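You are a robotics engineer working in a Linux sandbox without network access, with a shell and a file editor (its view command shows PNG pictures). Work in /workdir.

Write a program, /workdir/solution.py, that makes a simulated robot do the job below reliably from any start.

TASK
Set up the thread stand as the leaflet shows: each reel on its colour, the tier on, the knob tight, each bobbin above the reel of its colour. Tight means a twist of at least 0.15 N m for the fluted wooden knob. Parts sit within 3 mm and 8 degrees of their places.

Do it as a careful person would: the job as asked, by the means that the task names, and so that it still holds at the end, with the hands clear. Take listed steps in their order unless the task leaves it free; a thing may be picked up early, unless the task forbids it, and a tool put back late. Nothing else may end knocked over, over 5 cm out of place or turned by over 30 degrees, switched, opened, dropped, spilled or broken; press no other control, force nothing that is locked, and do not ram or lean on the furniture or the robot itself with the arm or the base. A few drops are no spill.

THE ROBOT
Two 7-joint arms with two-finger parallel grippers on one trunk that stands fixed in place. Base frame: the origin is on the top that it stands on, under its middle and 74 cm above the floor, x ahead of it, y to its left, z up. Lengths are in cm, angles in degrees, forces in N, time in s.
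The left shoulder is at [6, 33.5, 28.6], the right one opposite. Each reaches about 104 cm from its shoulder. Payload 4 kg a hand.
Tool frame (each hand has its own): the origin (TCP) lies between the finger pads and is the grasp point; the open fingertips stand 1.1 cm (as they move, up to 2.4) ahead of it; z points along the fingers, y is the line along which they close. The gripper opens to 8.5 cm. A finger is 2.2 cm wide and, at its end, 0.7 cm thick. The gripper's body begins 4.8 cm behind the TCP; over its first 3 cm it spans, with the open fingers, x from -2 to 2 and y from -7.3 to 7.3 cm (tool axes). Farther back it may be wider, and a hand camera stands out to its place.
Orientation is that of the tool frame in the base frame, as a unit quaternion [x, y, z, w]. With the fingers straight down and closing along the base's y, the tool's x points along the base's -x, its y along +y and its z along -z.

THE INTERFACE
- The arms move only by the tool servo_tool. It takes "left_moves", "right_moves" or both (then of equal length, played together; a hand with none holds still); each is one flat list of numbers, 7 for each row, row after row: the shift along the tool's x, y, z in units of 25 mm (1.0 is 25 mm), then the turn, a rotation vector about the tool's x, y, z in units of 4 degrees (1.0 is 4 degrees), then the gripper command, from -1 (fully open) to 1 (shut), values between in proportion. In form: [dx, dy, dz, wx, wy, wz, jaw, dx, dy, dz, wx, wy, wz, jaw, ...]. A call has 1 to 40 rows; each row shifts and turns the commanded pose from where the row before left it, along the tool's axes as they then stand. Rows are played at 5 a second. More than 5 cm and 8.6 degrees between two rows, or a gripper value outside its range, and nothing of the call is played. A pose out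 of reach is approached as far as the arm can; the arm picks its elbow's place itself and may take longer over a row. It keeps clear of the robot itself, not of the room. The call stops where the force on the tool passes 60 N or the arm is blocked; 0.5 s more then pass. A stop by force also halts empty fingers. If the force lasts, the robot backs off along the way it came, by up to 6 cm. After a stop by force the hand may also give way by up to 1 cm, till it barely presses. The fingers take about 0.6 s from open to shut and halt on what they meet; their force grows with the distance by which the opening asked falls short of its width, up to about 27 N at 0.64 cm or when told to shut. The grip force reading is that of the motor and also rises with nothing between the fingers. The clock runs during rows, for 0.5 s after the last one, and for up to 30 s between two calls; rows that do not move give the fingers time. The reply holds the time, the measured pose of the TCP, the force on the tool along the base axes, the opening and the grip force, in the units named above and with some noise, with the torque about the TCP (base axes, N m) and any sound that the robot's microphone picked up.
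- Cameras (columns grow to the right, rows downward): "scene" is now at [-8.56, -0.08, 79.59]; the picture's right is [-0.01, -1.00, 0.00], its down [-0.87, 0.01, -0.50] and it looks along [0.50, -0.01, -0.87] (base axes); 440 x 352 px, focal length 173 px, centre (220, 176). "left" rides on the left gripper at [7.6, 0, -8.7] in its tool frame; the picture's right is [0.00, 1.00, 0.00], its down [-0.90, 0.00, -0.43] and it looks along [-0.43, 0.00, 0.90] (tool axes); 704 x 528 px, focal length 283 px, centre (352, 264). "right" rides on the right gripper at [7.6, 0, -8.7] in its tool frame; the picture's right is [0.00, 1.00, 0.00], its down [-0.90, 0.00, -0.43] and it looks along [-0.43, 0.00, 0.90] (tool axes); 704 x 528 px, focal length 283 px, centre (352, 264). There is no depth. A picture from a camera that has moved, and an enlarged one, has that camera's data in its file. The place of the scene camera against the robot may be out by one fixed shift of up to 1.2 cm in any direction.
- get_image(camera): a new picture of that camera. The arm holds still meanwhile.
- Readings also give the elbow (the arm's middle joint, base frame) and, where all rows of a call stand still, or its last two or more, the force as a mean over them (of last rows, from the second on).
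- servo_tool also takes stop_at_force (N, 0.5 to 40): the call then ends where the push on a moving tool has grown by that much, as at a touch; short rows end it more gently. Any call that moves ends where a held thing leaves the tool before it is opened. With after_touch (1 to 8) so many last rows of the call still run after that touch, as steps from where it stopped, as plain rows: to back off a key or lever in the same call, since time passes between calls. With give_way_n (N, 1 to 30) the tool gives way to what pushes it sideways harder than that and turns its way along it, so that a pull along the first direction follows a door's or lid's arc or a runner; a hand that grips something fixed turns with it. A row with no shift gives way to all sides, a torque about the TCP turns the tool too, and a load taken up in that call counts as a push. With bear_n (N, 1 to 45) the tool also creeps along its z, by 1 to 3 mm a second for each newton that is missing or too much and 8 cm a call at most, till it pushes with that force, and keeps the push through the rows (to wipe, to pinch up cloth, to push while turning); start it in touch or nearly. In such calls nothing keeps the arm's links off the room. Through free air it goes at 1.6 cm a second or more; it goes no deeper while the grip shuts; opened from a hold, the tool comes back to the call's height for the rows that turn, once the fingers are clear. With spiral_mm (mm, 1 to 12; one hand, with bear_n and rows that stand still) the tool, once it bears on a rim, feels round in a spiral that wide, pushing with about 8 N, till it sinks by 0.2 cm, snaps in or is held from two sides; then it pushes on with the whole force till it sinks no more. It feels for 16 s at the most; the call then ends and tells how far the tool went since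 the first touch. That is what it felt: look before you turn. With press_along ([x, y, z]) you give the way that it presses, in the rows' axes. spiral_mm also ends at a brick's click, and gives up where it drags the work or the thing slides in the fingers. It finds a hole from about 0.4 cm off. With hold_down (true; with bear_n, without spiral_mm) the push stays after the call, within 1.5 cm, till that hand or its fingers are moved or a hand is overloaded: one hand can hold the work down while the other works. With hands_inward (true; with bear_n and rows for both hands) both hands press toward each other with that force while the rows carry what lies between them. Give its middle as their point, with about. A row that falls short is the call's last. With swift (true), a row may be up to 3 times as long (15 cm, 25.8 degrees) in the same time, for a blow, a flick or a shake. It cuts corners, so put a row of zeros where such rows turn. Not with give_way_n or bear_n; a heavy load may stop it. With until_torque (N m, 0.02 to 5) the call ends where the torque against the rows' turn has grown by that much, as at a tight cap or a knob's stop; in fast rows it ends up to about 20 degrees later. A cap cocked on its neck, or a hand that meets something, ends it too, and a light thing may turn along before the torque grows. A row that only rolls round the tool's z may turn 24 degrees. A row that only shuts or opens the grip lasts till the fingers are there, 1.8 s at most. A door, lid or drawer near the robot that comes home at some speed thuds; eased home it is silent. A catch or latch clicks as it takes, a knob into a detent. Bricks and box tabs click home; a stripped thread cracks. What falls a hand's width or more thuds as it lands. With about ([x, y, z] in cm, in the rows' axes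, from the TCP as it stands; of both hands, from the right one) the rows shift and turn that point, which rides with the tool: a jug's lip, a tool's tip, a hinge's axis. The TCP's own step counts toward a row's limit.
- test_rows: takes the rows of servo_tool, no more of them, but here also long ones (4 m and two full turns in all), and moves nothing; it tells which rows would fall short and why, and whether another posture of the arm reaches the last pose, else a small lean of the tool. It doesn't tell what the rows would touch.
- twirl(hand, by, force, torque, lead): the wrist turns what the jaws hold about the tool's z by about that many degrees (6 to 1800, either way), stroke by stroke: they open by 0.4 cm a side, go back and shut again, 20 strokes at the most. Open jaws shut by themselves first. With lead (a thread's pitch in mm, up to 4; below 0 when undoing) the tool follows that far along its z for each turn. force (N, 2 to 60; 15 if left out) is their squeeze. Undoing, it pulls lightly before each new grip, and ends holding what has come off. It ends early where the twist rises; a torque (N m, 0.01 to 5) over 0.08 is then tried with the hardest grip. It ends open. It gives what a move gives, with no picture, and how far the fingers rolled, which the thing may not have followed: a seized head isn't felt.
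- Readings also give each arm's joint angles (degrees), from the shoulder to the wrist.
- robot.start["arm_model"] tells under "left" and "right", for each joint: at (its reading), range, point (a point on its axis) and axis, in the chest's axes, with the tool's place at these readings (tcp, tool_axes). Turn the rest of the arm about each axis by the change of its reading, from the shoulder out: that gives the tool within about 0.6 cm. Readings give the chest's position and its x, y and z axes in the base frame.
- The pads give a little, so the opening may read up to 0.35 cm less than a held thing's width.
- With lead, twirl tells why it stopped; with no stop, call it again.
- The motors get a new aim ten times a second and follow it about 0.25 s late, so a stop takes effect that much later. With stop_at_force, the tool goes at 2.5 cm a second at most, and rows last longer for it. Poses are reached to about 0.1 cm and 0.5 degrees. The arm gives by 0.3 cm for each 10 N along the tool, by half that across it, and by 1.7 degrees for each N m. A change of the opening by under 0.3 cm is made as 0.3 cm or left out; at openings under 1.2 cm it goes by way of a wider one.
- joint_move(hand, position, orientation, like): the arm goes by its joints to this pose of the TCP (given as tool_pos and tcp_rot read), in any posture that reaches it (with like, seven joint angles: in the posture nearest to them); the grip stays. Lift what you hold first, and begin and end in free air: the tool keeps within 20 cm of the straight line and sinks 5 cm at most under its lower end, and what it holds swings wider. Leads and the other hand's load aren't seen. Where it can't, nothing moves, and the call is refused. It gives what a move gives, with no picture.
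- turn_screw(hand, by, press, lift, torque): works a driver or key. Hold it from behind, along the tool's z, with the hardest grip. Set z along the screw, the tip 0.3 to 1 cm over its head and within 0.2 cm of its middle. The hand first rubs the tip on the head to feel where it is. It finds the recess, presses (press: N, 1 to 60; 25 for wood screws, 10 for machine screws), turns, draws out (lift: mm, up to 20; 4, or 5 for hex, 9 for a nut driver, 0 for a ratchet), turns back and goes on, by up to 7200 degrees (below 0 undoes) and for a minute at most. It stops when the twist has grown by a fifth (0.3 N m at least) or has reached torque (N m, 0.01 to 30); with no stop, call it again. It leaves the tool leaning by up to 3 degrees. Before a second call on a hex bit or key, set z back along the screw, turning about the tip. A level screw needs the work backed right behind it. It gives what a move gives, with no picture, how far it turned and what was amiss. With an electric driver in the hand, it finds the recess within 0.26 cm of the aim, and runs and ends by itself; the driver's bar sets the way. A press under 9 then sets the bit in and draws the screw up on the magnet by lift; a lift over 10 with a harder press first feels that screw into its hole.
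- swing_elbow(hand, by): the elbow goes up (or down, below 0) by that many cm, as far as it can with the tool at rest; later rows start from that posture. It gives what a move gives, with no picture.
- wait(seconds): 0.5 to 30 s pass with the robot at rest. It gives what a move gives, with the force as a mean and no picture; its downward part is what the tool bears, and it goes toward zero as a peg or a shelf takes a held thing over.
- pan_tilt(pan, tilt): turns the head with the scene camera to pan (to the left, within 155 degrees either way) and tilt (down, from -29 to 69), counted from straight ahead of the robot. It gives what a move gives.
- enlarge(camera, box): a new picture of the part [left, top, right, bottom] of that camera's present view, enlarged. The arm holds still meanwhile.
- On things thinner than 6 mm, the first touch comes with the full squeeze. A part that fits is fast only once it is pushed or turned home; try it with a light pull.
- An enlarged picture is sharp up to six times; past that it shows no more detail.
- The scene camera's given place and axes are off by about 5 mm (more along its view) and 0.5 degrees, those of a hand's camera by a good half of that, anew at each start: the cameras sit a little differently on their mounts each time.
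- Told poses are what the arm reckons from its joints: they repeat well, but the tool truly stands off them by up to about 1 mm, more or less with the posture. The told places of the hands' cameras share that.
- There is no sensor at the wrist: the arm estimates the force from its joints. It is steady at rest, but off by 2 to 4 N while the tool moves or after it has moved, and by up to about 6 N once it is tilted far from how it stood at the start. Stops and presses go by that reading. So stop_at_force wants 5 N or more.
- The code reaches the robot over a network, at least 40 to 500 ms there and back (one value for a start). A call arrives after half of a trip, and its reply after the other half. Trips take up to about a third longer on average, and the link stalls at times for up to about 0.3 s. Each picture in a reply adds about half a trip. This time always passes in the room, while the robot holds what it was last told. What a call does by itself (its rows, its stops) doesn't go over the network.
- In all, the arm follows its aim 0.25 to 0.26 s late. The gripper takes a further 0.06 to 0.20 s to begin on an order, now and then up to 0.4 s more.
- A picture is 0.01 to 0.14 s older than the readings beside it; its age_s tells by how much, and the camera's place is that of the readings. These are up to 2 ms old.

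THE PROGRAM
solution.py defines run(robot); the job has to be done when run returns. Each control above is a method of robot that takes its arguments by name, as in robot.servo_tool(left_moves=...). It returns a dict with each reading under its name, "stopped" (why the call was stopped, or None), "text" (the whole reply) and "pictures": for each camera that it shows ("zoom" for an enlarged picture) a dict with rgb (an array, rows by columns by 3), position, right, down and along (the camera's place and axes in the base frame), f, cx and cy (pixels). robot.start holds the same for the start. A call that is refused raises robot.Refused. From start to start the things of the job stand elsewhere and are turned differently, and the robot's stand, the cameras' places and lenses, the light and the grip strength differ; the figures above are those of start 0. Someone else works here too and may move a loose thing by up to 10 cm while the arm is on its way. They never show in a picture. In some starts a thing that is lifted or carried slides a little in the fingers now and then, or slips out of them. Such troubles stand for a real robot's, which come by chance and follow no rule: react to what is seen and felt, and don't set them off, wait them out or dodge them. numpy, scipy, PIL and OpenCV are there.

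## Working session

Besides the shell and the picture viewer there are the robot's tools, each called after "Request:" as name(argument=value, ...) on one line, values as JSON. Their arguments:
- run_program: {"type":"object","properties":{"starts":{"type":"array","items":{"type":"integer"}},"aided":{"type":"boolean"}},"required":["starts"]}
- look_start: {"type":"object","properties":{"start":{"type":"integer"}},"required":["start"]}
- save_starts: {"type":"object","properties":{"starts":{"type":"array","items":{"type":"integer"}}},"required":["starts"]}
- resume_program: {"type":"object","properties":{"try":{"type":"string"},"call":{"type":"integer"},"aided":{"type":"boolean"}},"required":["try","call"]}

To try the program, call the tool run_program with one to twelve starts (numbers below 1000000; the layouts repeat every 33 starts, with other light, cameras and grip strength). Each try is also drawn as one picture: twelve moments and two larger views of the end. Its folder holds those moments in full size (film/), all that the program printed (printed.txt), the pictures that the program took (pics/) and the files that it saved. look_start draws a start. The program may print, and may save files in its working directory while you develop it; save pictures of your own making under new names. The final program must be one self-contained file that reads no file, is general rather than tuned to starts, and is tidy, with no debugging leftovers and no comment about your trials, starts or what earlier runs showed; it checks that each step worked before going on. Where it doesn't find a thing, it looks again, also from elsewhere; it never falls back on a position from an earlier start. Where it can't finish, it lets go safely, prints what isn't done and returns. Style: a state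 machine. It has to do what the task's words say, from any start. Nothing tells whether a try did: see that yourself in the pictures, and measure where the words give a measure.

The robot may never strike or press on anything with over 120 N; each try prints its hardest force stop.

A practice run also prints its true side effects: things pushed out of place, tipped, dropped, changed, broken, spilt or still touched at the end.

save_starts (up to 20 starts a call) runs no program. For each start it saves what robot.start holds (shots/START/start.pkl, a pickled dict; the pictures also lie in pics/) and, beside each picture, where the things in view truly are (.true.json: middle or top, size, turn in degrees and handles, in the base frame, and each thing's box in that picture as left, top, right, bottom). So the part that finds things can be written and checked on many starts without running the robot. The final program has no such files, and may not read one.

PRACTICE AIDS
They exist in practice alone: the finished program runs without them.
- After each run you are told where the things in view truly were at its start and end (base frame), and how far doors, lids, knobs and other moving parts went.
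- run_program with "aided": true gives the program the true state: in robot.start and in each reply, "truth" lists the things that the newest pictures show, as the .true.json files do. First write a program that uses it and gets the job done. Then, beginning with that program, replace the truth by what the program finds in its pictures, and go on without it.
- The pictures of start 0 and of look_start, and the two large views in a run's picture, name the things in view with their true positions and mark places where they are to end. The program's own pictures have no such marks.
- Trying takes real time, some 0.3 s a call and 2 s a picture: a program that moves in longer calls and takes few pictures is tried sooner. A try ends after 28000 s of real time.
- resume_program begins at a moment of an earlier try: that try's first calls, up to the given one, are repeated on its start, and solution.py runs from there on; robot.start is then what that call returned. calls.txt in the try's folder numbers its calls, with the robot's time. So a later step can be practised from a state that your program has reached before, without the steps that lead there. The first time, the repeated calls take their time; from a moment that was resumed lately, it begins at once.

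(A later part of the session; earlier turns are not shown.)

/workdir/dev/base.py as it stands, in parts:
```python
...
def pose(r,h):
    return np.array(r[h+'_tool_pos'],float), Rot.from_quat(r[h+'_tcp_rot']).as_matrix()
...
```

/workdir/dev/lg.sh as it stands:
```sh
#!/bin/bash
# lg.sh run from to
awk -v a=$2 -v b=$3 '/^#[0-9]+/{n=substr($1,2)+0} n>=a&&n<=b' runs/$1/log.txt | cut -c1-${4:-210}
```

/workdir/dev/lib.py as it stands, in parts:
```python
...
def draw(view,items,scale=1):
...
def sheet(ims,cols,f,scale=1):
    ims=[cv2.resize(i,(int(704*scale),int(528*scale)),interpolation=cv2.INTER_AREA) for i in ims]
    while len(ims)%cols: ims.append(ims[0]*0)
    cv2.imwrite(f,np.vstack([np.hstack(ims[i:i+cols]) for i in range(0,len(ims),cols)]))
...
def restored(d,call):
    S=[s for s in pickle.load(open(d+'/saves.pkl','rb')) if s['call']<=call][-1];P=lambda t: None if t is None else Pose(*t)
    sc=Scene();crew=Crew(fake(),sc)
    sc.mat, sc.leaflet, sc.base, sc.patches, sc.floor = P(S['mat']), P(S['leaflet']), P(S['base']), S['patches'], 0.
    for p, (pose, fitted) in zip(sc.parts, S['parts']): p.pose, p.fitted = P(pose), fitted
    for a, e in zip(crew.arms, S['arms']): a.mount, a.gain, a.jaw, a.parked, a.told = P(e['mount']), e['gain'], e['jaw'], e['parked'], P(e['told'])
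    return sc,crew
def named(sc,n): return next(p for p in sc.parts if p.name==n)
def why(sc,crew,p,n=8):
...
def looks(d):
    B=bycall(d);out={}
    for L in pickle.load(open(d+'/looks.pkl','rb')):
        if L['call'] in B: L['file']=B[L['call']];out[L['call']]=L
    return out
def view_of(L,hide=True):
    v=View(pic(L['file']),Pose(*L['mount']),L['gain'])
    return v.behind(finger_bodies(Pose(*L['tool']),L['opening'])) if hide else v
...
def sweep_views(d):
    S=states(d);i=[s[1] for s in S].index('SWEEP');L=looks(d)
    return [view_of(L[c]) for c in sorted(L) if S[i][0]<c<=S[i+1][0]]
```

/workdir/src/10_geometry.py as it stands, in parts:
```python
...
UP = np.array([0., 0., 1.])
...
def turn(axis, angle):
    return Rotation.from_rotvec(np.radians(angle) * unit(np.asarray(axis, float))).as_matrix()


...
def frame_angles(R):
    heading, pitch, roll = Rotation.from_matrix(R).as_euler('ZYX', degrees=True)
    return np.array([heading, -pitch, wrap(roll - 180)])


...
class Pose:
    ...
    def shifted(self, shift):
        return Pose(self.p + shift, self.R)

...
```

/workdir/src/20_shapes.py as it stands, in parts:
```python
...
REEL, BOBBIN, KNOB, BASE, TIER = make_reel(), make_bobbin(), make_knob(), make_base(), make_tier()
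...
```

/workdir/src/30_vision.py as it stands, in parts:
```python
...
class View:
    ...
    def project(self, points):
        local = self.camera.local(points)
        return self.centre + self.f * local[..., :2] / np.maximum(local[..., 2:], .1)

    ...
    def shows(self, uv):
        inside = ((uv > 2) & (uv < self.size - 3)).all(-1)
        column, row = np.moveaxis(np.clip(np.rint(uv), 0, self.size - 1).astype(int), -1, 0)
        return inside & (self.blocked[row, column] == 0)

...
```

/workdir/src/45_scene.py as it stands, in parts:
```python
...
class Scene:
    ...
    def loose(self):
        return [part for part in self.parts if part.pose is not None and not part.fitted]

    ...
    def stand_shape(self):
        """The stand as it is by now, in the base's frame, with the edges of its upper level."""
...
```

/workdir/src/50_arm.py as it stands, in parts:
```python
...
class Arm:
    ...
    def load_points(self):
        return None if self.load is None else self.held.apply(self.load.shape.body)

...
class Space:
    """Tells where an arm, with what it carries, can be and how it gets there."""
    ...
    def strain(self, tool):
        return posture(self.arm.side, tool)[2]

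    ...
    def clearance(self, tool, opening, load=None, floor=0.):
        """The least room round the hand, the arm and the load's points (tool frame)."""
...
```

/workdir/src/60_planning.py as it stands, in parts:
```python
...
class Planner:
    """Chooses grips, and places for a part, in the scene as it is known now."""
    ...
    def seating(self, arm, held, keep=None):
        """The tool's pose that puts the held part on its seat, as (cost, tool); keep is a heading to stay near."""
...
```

```bash
cd /workdir; grep -n -A14 "GRASP tier" runs/019_start0/log.txt | cut -c1-220 | head -50; grep -c posture runs/019_start*/log.txt; grep -h "swing_elbow\|unfold" runs/019_start*/log.txt | cut -c1-200 | head -40
```

```text
158:#251 GRASP tier
159-   width 3.17
160-#255 CARRY tier
161-   held 0.80 [-0.04 -0.07  3.38] [ 0.  0. -1.] w 3.17
162-   #257 servo_tool: stopped in row 9 (left hand): the held thing left the tool; the commanded pose is now the measured one stopped in row 9 (left hand): the held thing left the tool; the commanded pose is now the mea
163-   !! Trouble: the tier has slipped out of the fingers
164-#258 RECOVER tier
165-#259 SEARCH tier
166-   posture left [  76.   30.   26.   90.   20.   72. -110.] swivel 13 [41.  5. 25.] [50. 33.  0.]
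167-   tier 0.31 [46.23 11.13  1.1 ] 5.0
168-   posture left [  72.   31.   28.   89.   19.   72. -109.] swivel 14 [44.  8. 25.] [55. 33.  0.]
169-   tier 0.21 [57.75 22.24  1.1 ] 15.3
170-   tier 0.28 [58.05 23.23  1.1 ] -26.6
171-   posture left [-16.  21.  38.  72. -13.  91.  12.] swivel 17 [41. 62. 37.] [39. -0.  0.]
172-   tier 0.17 [47.7   7.83  1.1 ] -4.0
runs/019_start0/log.txt:68
runs/019_start1/log.txt:36
runs/019_start2/log.txt:35
runs/019_start5/log.txt:33
runs/019_start6/log.txt:27
runs/019_start9/log.txt:41
   unfold left [-39.  19.   2.  71.  -1.  89.   1.]
   unfold right [-11.  23.  47.  72. -17.  92.  16.]
   unfold left [-39.  20.   1.  71.  -0.  90.   1.]
   unfold right [-10.  23.  47.  72. -17.  92.  16.]
   unfold left [-38.  19.   3.  71.  -1.  90.   2.]
   unfold right [-10.  23.  48.  72. -17.  92.  16.]
   unfold right [-10.  23.  48.  72. -17.  92.  16.]
   unfold left [-38.  19.   3.  71.  -1.  90.   2.]
   unfold right [-10.  23.  47.  72. -16.  92.  16.]
   unfold left [-39.  19.   2.  71.  -1.  89.   2.]
   unfold right [-11.  23.  46.  72. -16.  92.  16.]
   unfold left [-38.  19.   3.  71.  -1.  90.   2.]
   unfold right [-11.  23.  47.  72. -17.  92.  16.]
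   #309 swing_elbow:  right hand out of reach, approached as far as the arm can: row 1 | F [0.1, 0.7, 1.3]
   #312 swing_elbow:  right hand out of reach, approached as far as the arm can: row 1 | F [0.2, 0.7, 1.3]
   #315 swing_elbow:  right hand out of reach, approached as far as the arm can: row 1 | F [0.2, 0.7, 1.4]
   #318 swing_elbow:  right hand out of reach, approached as far as the arm can: row 1 | F [2.8, -1.5, 1.0]
   #321 swing_elbow:  right hand out of reach, approached as far as the arm can: row 1 | F [1.2, -1.0, 0.6]
   #323 swing_elbow:  right hand out of reach, approached as far as the arm can: row 1 | F [0.6, -2.5, -0.3]
   #325 swing_elbow:  right hand out of reach, approached as far as the arm can: row 1 | F [0.4, -1.6, -0.7]
   #327 swing_elbow:  right hand out of reach, approached as far as the arm can: row 1 | F [0.7, -2.2, -0.2]
   #329 swing_elbow:  right hand out of reach, approached as far as the arm can: row 1 | F [0.6, -2.0, -0.2]
   #331 swing_elbow:  right hand out of reach, approached as far as the arm can: row 1 | F [0.8, -2.1, -0.4]
   #333 swing_elbow:  right hand out of reach, approached as far as the arm can: row 1 | F [0.4, -2.3, -0.1]
   unfold right [-10.  23.  49.  72. -17.  92.  16.]
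```

View /workdir/runs/019_start0/film.png

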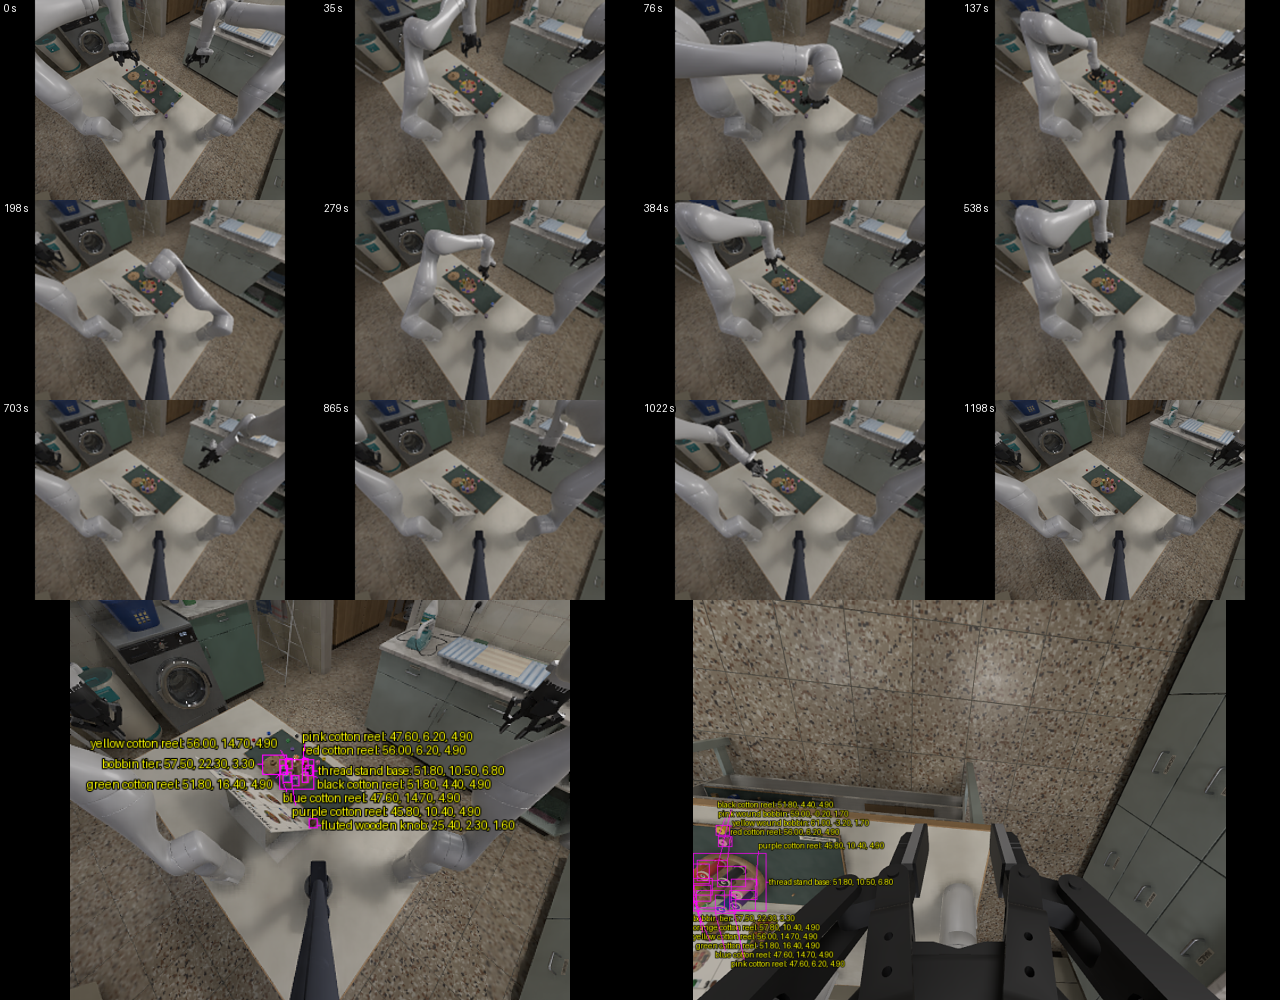

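```bash
cd /workdir && cat > /tmp/t.py <<'EOF'
exec(open('/workdir/dev/lib.py').read())
L=looks('runs/019_start0');cs=[c for c in sorted(L) if c>259][:4]
print(cs)
sheet([draw(view_of(L[c]),[]) for c in cs],2,'v/a.png')
EOF
python /tmp/t.py; grep -n -B3 -A25 "GRASP tier\|SEARCH tier" runs/019_start1/log.txt | cut -c1-200 | head -70
```

```text
[264, 266, 268, 277]
179-   grip 0.57 left [35. -0.  0.] [ 0.   -0.    3.43] open 4.40 part [44.85 26.76  1.1 ] lean 0 az 0
180-   posture right [-40.  19.   0.  71.  -0.  89.   1.] swivel 1 [ 41. -62.  37.] [-39.  -0.   0.]
181-   tier 0.06 [46.99 29.13  1.1 ] 60.0
182:#288 SEARCH tier
183-   tier 0.47 [51.29 26.48  1.1 ] -12.6
184-   posture left [ 43.  12.  40.  97.   0.  75. -98.] swivel 10 [43. 31. 30.] [95.  8.  0.]
185-   tier 0.45 [51.32 26.53  1.1 ] -11.2
186-   tier 0.27 [45.36  7.48  1.1 ] -13.1
187-   posture left [ 24.  33.  32.  66. -10.  82. -66.] swivel 19 [60. 31. 30.] [71.  8.  0.]
188-   tier 0.44 [51.4  26.51  1.1 ] -14.1
189-   posture left [ 40.  36.  25.  59.  -7.  84. -68.] swivel 16 [58. 10. 30.] [49.  8. -0.]
190-   tier 0.43 [51.36 26.38  1.1 ] -0.3
191-   tier 0.14 [44.92 -0.82  1.1 ] 19.3
192-   tier 0.28 [45.35  0.46  1.1 ] 14.5
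193-   tier 0.13 [50.45  2.48  1.1 ] -16.1
194-   tier 0.12 [ 45.01 -19.34   1.1 ] -7.8
195-   tier 0.06 [ 76.07 -22.79   1.1 ] -22.1
196-   !! Trouble: the tier is not to be seen
197-   cpu 27.5
198-#312 RECOVER tier
199:#312 SEARCH tier
200-   posture right [ 12.  38. -28.  78. -17.  56.  77.] swivel 19 [49.  9. 25.] [102.  33.   0.]
201-   tier 0.74 [51.11 26.5   1.1 ] -6.3
202-#319 APPROACH tier
203-   grip 0.56 left [36. -0.  0.] [ 0.   -0.    3.43] open 4.40 part [51.11 26.5   1.1 ] lean 0 az 0
204-   posture right [-24.  20.  24.  72.  -8.  90.   8.] swivel 10 [ 41. -62.  37.] [-39.   0.  -0.]
205-   tier 0.71 [51.28 26.51  1.1 ] -6.3
206-   grip 0.22 left [36. -0.  0.] [0.02 0.01 3.43] open 4.41 part [51.29 26.5   1.04] lean 1 az -163
207:#326 GRASP tier
208-   width 3.13
209-#330 CARRY tier
210-   tier 0.55 [51.34 26.52  3.59] -6.3
211-   held 0.55 [ 0.08 -0.02  3.43] [-0.01 -0.   -1.  ] w 3.13
212-#333 FIT tier
213-   tier 0.74 [42.19  4.31 13.8 ] 0.6
214-   held 0.71 [ 0.05 -0.01  3.41] [-0.01 -0.01 -1.  ] w 3.13
215-   stand 0.83 [49.27  3.98  1.18] 0.0
216-   insert True off [-0.01 -0.   -0.12] [-2.7 -0.5  0.5]
217-#343 VERIFY tier
218-   stand 0.74 [49.28  4.01  1.07] -0.7
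219-#344 APPROACH knob
220-   grip 0.07 left [-8. -0.  0.] [-0.   -0.    1.82] open 4.50 part [ 45.24 -18.89   2.5 ] lean 0 az -90
221-   grip 0.06 left [-8. -0.  0.] [-0.   -0.    1.82] open 4.50 part [ 45.25 -18.8    2.5 ] lean 0 az -90
222-#346 GRASP knob
223-   width 3.2
224-#350 CARRY knob
225-   held 0.74 [-0.1  -0.01  1.88] [-0.01 -0.   -1.  ] w 3.2
226-#352 FIT knob
227-   held 0.81 [-0.04 -0.02  1.85] [-0.01 -0.   -1.  ] w 3.2
228-   stand 0.70 [49.28  4.01  1.04] -0.8
229-   #360 servo_tool: stopped in row 5 (left hand): the force on the tool changed by as much as was asked; the commanded pose now lies on the row's line, as far along as the tool got stopped in row 
230-   insert True off [-0.03  0.02  0.64] [-11.6  -0.3   0.2]
231-#362 VERIFY knob
232-   stand 0.68 [49.26  3.97  1.  ] -0.8
```

View /workdir/v/a.png

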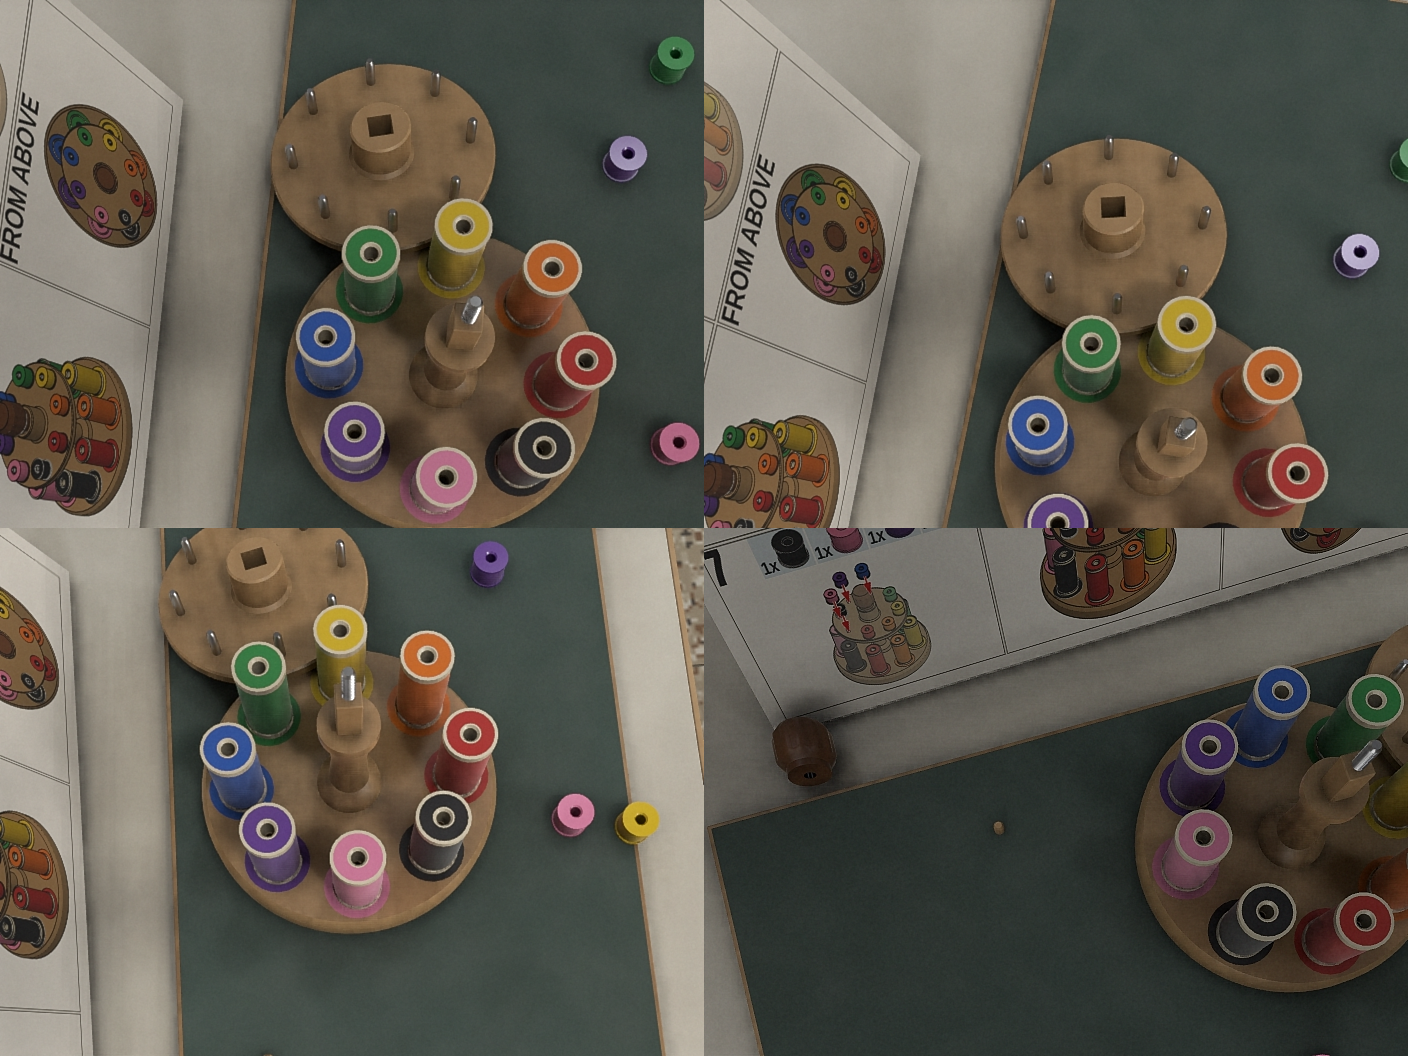

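```bash
cd /workdir && cat > /tmp/t.py <<'EOF'
exec(open('/workdir/dev/lib.py').read())
d='runs/019_start1'
L=looks(d);cs=[c for c in sorted(L) if c>288][:2]
sc,crew=restored(d,476)
ims=[draw(view_of(L[c]),[(TIER,Pose((51.28,26.51,1.1),turn(UP,-6.3)))]) for c in cs[:1]]+[draw(view_of(L[cs[1]]),[])]
p=named(sc,'black bobbin');print(p.pose.p,p.pose.lean,p.pose.axis)
why(sc,crew,p,5)
print([(q.name,q.pose.p) for q in sc.loose()])
for v in sweep_views(d):
    if v.shows(v.project(p.pose.p)):
        ims.append(cv2.resize(cv2.getRectSubPix(draw(v,[(BOBBIN,p.pose)]),(176,132),tuple(v.project(p.pose.p))),(704,528)))
sheet(ims[:4],2,'v/a.png')
EOF
python /tmp/t.py; grep -n "!!" -B6 runs/019_start5/log.txt | cut -c1-200 | head -60; grep -n "!!" -B12 runs/019_start9/log.txt | cut -c1-200 | head -60
```

```text
[65.558 20.675  0.582] 0.00016206414022627367 [-0. -0.  1.]
black bobbin [65.558 20.675  0.582] [-0. -0.  1.]
   l [ 3. 25.] strain 0.81 hand -0.47 arm 7.42 hover 4.76 0.71 stances 17
   l [ 3. 35.] strain 0.74 hand -0.47 arm 7.20 hover 4.09 0.78 stances 17
   r [-3. 35.] strain 0.84 hand -0.47 arm 0.69 hover 3.16 0.79 stances 17
   l [  3. -12.] strain 0.80 hand -0.50 arm 3.70 hover 4.22 0.89 stances 17
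   r [-3. 55.] strain 0.86 hand -0.54 arm -0.14 hover 2.13 0.86 stances 15
[('black bobbin', array([65.558, 20.675,  0.582])), ('pink bobbin', array([37.949,  9.757,  1.127])), ('purple bobbin', array([60.546, 23.503,  1.682])), ('blue bobbin', array([56.486, 42.468,  0.582]))]
163-   posture right [ 63.  58.  22.  79. -49.  -4.  22.] swivel 17 [62. 25. 10.] [31. 51.  1.]
164-#240 SET_DOWN knob
165-   held 0.63 [-1.37  0.15  3.97] [ 0.32  0.66 -0.68] w 3.19
166-#242 CARRY knob
167-   held 0.67 [-1.5   0.29  3.93] [ 0.32  0.61 -0.73] w 3.19
168-   staging inf None
169:   !! Trouble: there is no place for the knob
--
301-   posture left [ 11.  36. -22.  90.   5.  47.  45.] swivel 14 [53.  6. 15.] [-76.  12.   0.]
302-#414 FIT pink bobbin
303-   held 0.77 [-0.52  0.07  2.36] [ 0.22  0.   -0.98] w 2.05
304-   stand 0.21 [50.32  8.2   1.02] 35.7
305-   posture left [-45.  14. -33. 108. -29.  61. 101.] swivel 10 [44. 28. 28.] [-74.  33.  -0.]
306-   stand 0.76 [49.66  9.83  1.1 ] 36.4
307:   !! Trouble: the stand was not where it had been
--
311-   posture left [ 11.  37. -21.  90.   4.  47.  46.] swivel 14 [53.  6. 15.] [-76.  12.  -0.]
312-#421 FIT pink bobbin
313-   held 0.78 [-0.51  0.08  2.33] [ 0.22  0.   -0.98] w 2.05
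314-   stand 0.19 [50.55  8.35  0.98] 33.3
315-   posture left [-47.  14. -35. 109. -29.  60. 101.] swivel 10 [44. 28. 28.] [-73.  33.   0.]
316-   stand 0.75 [49.66  9.85  1.1 ] 36.5
317:   !! Trouble: the stand was not where it had been
--
346-   grip 2.61 left [-16.  12.   0.] [-0.05 -0.    2.35] open 3.25 part [83.62 31.89  0.58] lean 0 az -90
347-   grip 2.32 left [-16.  12.   0.] [-0.05 -0.    2.35] open 3.25 part [83.56 31.84  0.58] lean 0 az -90
348-#458 GRASP blue bobbin
349-   width 2.0
350-#462 CARRY blue bobbin
351-   held 0.89 [-0.05  0.03  2.23] [ 0.2  -0.   -0.98] w 2.0
352:   !! Trouble: the left arm has no clear way
353-#464 RECOVER blue bobbin
354-#465 CARRY blue bobbin
355-   held 0.90 [-0.08  0.03  2.29] [ 0.21  0.   -0.98] w 2.0
356:   !! Trouble: the left arm has no clear way
160-#232 VERIFY tier
161-   stand 0.80 [49.11  4.06  1.02] -0.0
162-#233 APPROACH knob
163-   grip 0.22 left [31. -0.  0.] [ 0.   -0.    1.82] open 4.50 part [ 53.8  -12.86   2.5 ] lean 0 az -90
164-   posture left [ 40.  59. -12.  47.  11.  75. -79.] swivel 12 [ 54. -13.  11.] [31. -0.  0.]
165-   grip 0.23 left [31. -0.  0.] [ 0.   -0.    1.82] open 4.50 part [ 53.81 -12.95   2.5 ] lean 0 az -90
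166-#235 GRASP knob
167-   width 3.19
168-#240 CARRY knob
169-   held 0.82 [ 0.1  -0.08  1.71] [-0.01 -0.   -1.  ] w 3.19
170-   #242 servo_tool: stopped in row 5 (left hand): the held thing left the tool; the commanded pose is now the measured one heard: thud / stopped in row 5 (left hand): the held thing left the tool;
171-   posture left [ 38.  54. -13.  49.  11.  78. -79.] swivel 12 [ 53. -11.  16.] [31.  0. -0.]
172:   !! Trouble: the knob has slipped out of the fingers
--
210-   roll False -168.0 [0.21 0.1  0.07]
211-#301 TIGHTEN knob
212-   roll False -176.0 [ 0.11 -0.09  0.07]
213-   #304 servo_tool:  right hand out of reach, approached as far as the arm can: row 3 (row 3: joint 7 at its end (1 is at the shoulder); short by 0.0 cm and 1.0 degrees) | F [2.5, -2.8, 7.6]
214-   roll False -179.7 [-0.02  0.05  0.22]
215-   #306 servo_tool:  right hand out of reach, approached as far as the arm can: row 4 (row 4: joint 6, 7 at its end (1 is at the shoulder); short by 0.9 cm and 0.0 degrees) | F [0.2, 0.7, 1.3]
216-   stand 0.75 [49.24  3.99  0.96] -0.5
217-   rise 0.07517301986385912
218-#307 APPROACH green bobbin
219-   grip 0.83 left [37. -0.  0.] [ 0.   -0.    2.35] open 3.25 part [63.22  9.67  1.68] lean 0 az -90
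220-   #308 servo_tool:  right hand out of reach, approached as far as the arm can: row 3 (row 3: joint 6, 7 at its end (1 is at the shoulder); short by 2.0 cm and 7.0 degrees) | F [0.1, 0.8, 1.3]
221-   #309 swing_elbow:  right hand out of reach, approached as far as the arm can: row 1 | F [0.1, 0.7, 1.3]
222:   !! Refused: row 1 steps farther than a row can; nothing moved
223-#309 RECOVER green bobbin
224-   #310 servo_tool:  right hand out of reach, approached as far as the arm can: row 4 (row 4: joint 6, 7 at its end (1 is at the shoulder); short by 1.1 cm and 0.0 degrees) | F [-1.4, 0.0, -0.8]
225-#310 APPROACH green bobbin
226-   grip 0.83 left [37. -0.  0.] [ 0.   -0.    2.35] open 3.25 part [63.22  9.67  1.68] lean 0 az -90
227-   #311 servo_tool:  right hand out of reach, approached as far as the arm can: row 1 (row 1: joint 6, 7 at its end (1 is at the shoulder); short by 1.7 cm and 6.0 degrees) | F [0.2, 0.6, 1.4]
228-   #312 swing_elbow:  right hand out of reach, approached as far as the arm can: row 1 | F [0.2, 0.7, 1.3]
229:   !! Refused: row 1 steps farther than a row can; nothing moved
230-#312 RECOVER green bobbin
231-   #313 servo_tool:  right hand out of reach, approached as far as the arm can: row 3 (row 3: joint 6, 7 at its end (1 is at the shoulder); short by 1.1 cm and 0.0 degrees) | F [1.0, -1.8, -0.5]
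232-#313 APPROACH green bobbin
233-   grip 0.83 left [37. -0.  0.] [ 0.   -0.    2.35] open 3.25 part [63.22  9.67  1.68] lean 0 az -90
234-   #314 servo_tool:  right hand out of reach, approached as far as the arm can: row 1 (row 1: joint 6, 7 at its end (1 is at the shoulder); short by 1.7 cm and 6.0 degrees) | F [0.2, 0.6, 1.4]
235-   #315 swing_elbow:  right hand out of reach, approached as far as the arm can: row 1 | F [0.2, 0.7, 1.4]
236:   !! Refused: row 1 steps farther than a row can; nothing moved
237-#315 RECOVER green bobbin
238-   #316 servo_tool:  right hand out of reach, approached as far as the arm can: row 2 (row 2: joint 6, 7 at its end (1 is at the shoulder); short by 0.9 cm and 0.0 degrees) | F [1.7, -2.5, 0.1]
239-#316 APPROACH green bobbin
240-   grip 0.83 left [37. -0.  0.] [ 0.   -0.    2.35] open 3.25 part [63.22  9.67  1.68] lean 0 az -90
241-   #317 servo_tool:  right hand out of reach, approached as far as the arm can: row 1 (row 1: joint 6, 7 at its end (1 is at the shoulder); short by 1.7 cm and 6.0 degrees) | F [2.8, -1.5, 0.9]
242-   #318 swing_elbow:  right hand out of reach, approached as far as the arm can: row 1 | F [2.8, -1.5, 1.0]
243:   !! Refused: row 1 steps farther than a row can; nothing moved
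244-#318 RECOVER green bobbin
245-   #319 servo_tool:  right hand out of reach, approached as far as the arm can: row 2 (row 2: joint 6, 7 at its end (1 is at the shoulder); short by 1.0 cm and 0.0 degrees) | F [1.7, -1.6, 0.5]
246-#319 APPROACH green bobbin
247-   grip 0.83 left [37. -0.  0.] [ 0.   -0.    2.35] open 3.25 part [63.22  9.67  1.68] lean 0 az -90
248-   #320 servo_tool:  right hand out of reach, approached as far as the arm can: row 1 (row 1: joint 6, 7 at its end (1 is at the shoulder); short by 1.6 cm and 6.0 degrees) | F [1.3, -0.8, 0.5]
249-   #321 swing_elbow:  right hand out of reach, approached as far as the arm can: row 1 | F [1.2, -1.0, 0.6]
250:   !! Refused: row 1 steps farther than a row can; nothing moved
251-#321 RECOVER green bobbin
252-#321 APPROACH green bobbin
253-   grip 0.83 left [37. -0.  0.] [ 0.   -0.    2.35] open 3.25 part [63.22  9.67  1.68] lean 0 az -90
254-   #322 servo_tool:  right hand out of reach, approached as far as the arm can: row 1 (row 1: joint 6, 7 at its end (1 is at the shoulder); short by 1.8 cm and 7.0 degrees) | F [0.7, -2.4, -0.4]
255-   #323 swing_elbow:  right hand out of reach, approached as far as the arm can: row 1 | F [0.6, -2.5, -0.3]
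```

View /workdir/v/a.png

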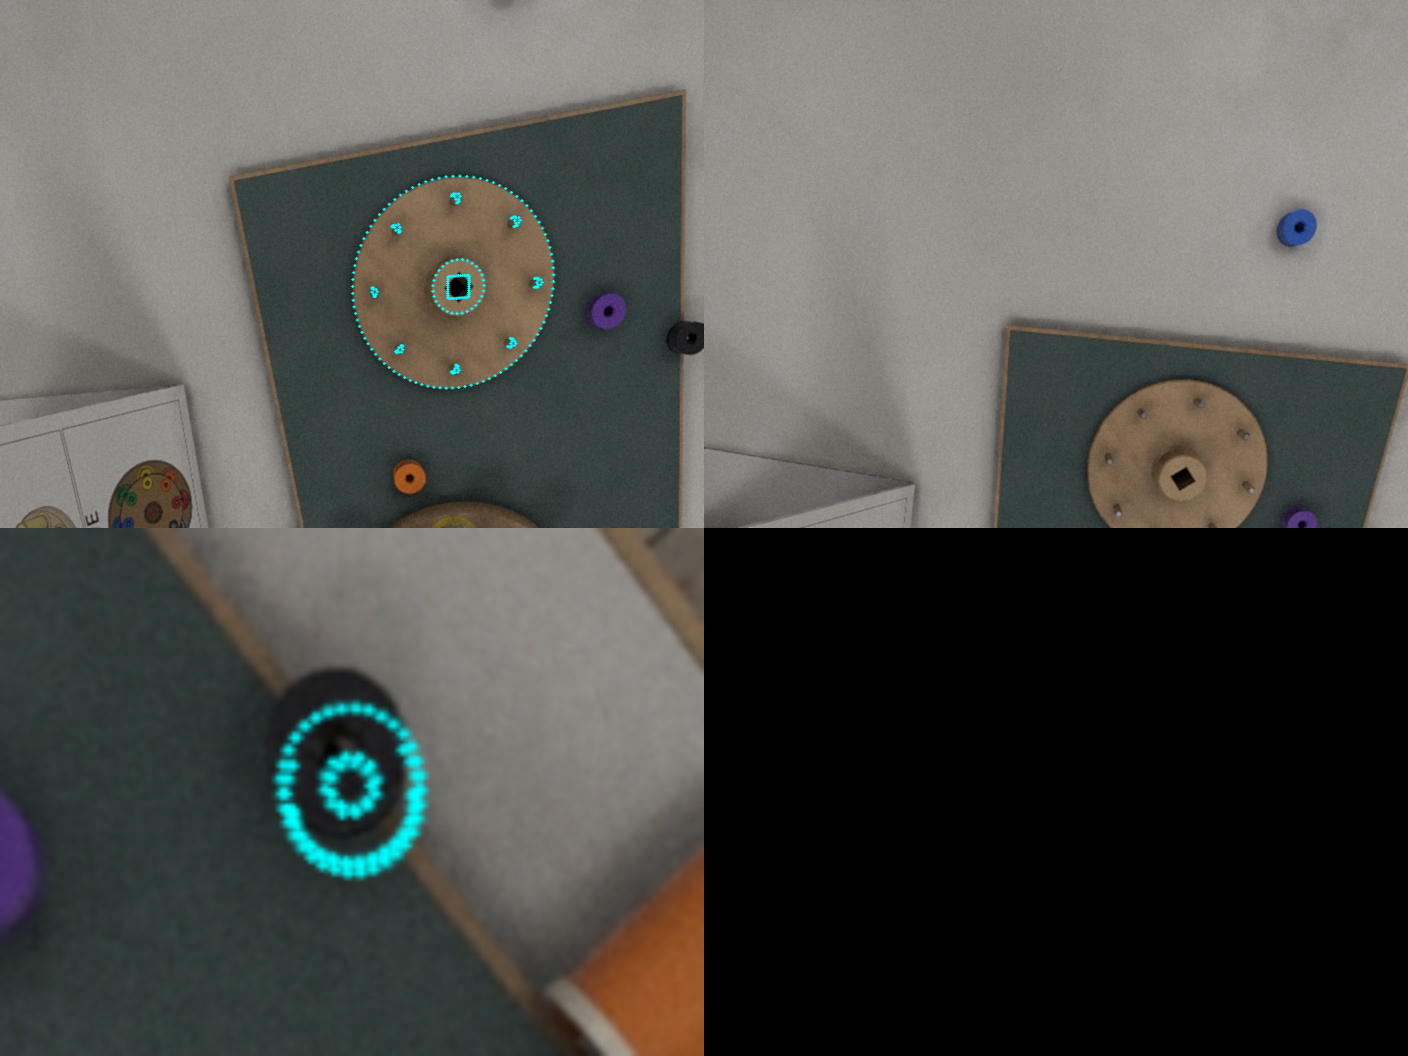

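```bash
cd /workdir && dev/lg.sh 019_start9 243 306 330 | grep -v "^   held\|^   stand" | cut -c1-330; echo; dev/lg.sh 019_start5 228 262 200; dev/lg.sh 019_start5 462 480 200
```

```text
#243 RECOVER knob
#244 SEARCH knob
#246 APPROACH knob
   grip 5.26 right [-103.  -38.   -0.] [-0.16 -0.    1.74] open 4.50 part [60.1  -6.77  2.7 ] lean 90 az -103
   grip 4.69 right [-103.  -38.   -0.] [-0.16  0.    1.74] open 4.50 part [60.15 -6.51  2.7 ] lean 90 az -103
#252 GRASP knob
   width 3.25
#257 CARRY knob
   staging 3.25 (array([ 62.14, -13.46,   3.49]), array([126.,  52.,   0.]))
   posture right [ -3.  76. -12.  33. -30. 101. 125.] swivel 14 [ 62. -13.   9.] [126.  52.   0.]
#268 SET_DOWN knob
#273 APPROACH knob
   grip 0.26 right [111.  -0.   0.] [-0.   -0.    1.82] open 4.50 part [ 61.26 -12.31   2.5 ] lean 0 az 0
   posture right [25. 48. 10. 70. -8. 62. 96.] swivel 6 [ 61. -12.  11.] [111.   0.  -0.]
   grip 0.01 right [111.  -0.   0.] [0.   0.   1.82] open 4.50 part [ 61.31 -12.43   2.5 ] lean 0 az -90
#276 GRASP knob
   width 3.25
#280 CARRY knob
   posture right [46. 41. 10. 72. -7. 67. 76.] swivel 5 [49.  4. 17.] [113.  -0.  -0.]
#282 FIT knob
   #288 servo_tool: stopped in row 5 (right hand): the force on the tool changed by as much as was asked; the commanded pose now lies on the row's line, as far along as the tool got stopped in row 5 (right hand): the force on the tool changed by as much as was asked; the commanded pose now lies on the row's line, as fa | F [0.0,
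   insert True off [ 0.03 -0.05  0.64] [112.6  -0.3  -0.3]
#290 VERIFY knob
   rise 0.735537300302235
#291 SCREW knob
   posture right [46. 40. 10. 70. -7. 71. 77.] swivel 6 [49.  4. 19.] [113.  -0.  -0.]
   rise 0.6553512577023848
   #297 twirl:  fingers rolled: 990.0 / strokes: 6 | F [0.4, -2.9, 1.5]
   #298 twirl:  fingers rolled: 710.0 / strokes: 5 | F [0.0, 0.7, 1.2]
   #299 twirl: the twist at the wrist rose to the torque asked for fingers rolled: 476.0 / strokes: 5 / stopped: the twist at the wrist rose to the torque asked for | F [0.1, 0.8, 1.2]
   roll False -168.0 [0.21 0.1  0.07]
#301 TIGHTEN knob
   roll False -176.0 [ 0.11 -0.09  0.07]
   #304 servo_tool:  right hand out of reach, approached as far as the arm can: row 3 (row 3: joint 7 at its end (1 is at the shoulder); short by 0.0 cm and 1.0 degrees) | F [2.5, -2.8, 7.6]
   roll False -179.7 [-0.02  0.05  0.22]
   #306 servo_tool:  right hand out of reach, approached as far as the arm can: row 4 (row 4: joint 6, 7 at its end (1 is at the shoulder); short by 0.9 cm and 0.0 degrees) | F [0.2, 0.7, 1.3]
   rise 0.07517301986385912

#230 GRASP knob
   width 3.19
#234 CARRY knob
   held 0.72 [-0.09 -0.03  1.81] [ 0.77  0.   -0.63] w 3.19
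   staging 3.28 (array([62.23, 24.25,  3.72]), array([31., 51.,  0.]))
   posture right [ 63.  58.  22.  79. -49.  -4.  22.] swivel 17 [62. 25. 10.] [31. 51.  1.]
#240 SET_DOWN knob
   held 0.63 [-1.37  0.15  3.97] [ 0.32  0.66 -0.68] w 3.19
#242 CARRY knob
   held 0.67 [-1.5   0.29  3.93] [ 0.32  0.61 -0.73] w 3.19
   staging inf None
   !! Trouble: there is no place for the knob
#243 RECOVER knob
#244 CARRY knob
   held 0.64 [0.05 0.23 1.81] [-0.11 -0.97  0.22] w 3.19
   staging 5.57 (array([ 49.39, -11.04,   4.08]), array([-76., -45.,   0.]))
#251 SET_DOWN knob
   held 0.61 [0.04 0.25 1.65] [-0.11 -0.97  0.23] w 3.19
#256 APPROACH knob
   grip 5.35 right [ 28. -31.   0.] [-0.18  0.    1.7 ] open 4.50 part [ 48.89 -10.01   2.86] lean 95 az 28
   posture right [ 28.  66.   1.  41.  -1. 104.   0.] swivel 1 [52. -8. 10.] [ 28. -31.  -0.]
   grip 8.13 right [-76. -38.   0.] [-0.16  0.    1.74] open 4.50 part [49.6 -9.5  2.7] lean 90 az -76
#261 APPROACH knob
   grip 4.94 right [-76. -38.   0.] [-0.16  0.    1.74] open 4.50 part [49.6 -9.5  2.7] lean 90 az -76
   grip 4.68 right [-76. -38.   0.] [-0.16  0.    1.74] open 4.50 part [49.65 -9.38  2.7 ] lean 90 az -76
#462 CARRY blue bobbin
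   held 0.89 [-0.05  0.03  2.23] [ 0.2  -0.   -0.98] w 2.0
   !! Trouble: the left arm has no clear way
#464 RECOVER blue bobbin
#465 CARRY blue bobbin
   held 0.90 [-0.08  0.03  2.29] [ 0.21  0.   -0.98] w 2.0
   !! Trouble: the left arm has no clear way
#467 RECOVER blue bobbin
#468 CARRY blue bobbin
   held 0.89 [-0.06  0.07  2.24] [ 0.21  0.   -0.98] w 2.0
   posture left [ 60.  35.  28.  95.  -5.  55. -92.] swivel 16 [45.  7. 15.] [59. 12. -0.]
#474 FIT blue bobbin
   held 0.88 [-0.05 -0.    2.3 ] [ 0.21 -0.   -0.98] w 2.0
   stand 0.69 [49.61  9.81  0.99] 36.6
   insert True off [ 0.01  0.01 -0.11] [59.1 11.9  0.1]
```

```bash
cd /workdir && cat > /tmp/t.py <<'EOF'
exec(open('/workdir/dev/lib.py').read())
d='runs/019_start5'
L=looks(d);ims=[]
cs=[c for c in sorted(L) if 234<c<=246];print(cs)
for c in cs:
    if L[c]['load']: ims.append(draw(view_of(L[c]),[]))
sc,crew=restored(d,414)
cs=[c for c in sorted(L) if 414<c<=417];print(cs)
ims=ims[:4]
for c in cs[1:3]:
    ims.append(draw(view_of(L[c]),[(sc.stand_shape(),sc.base)]))
sheet(ims,3,'v/a.png',.8)
sc,crew=restored(d,462);arm=crew.arms[0]
c=[c for c in sorted(L) if 462<c][0];arm.told=Pose(*L[c]['tool']);arm.held=Pose(*L[c]['held']);arm.load=p=named(sc,'blue bobbin');p.pose=None
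pl=Planner(sc,crew.arms,p);cost,g=pl.seating(arm,arm.held);g=g.shifted(2.6*UP)
sp=Space(arm,sc);print(cost,g.p,frame_angles(g.R),sp.strain(g),sp.strain(arm.told),sp.clearance(g,2,arm.load_points()),[round(sp.strain(arm.told.shifted(z*UP)),2) for z in (3,6,9,12)])
EOF
python /tmp/t.py
```

```text
[235, 241, 242, 243, 245]
[415, 416, 417]
1.0049784359078269 [45.14   6.778 14.774] [14.104 12.139  0.   ] 0.4829650086352958 0.9653964647126226 1.2799999999995002 [np.float64(0.98), np.float64(1.0), np.float64(1.03), np.float64(1.06)]
```

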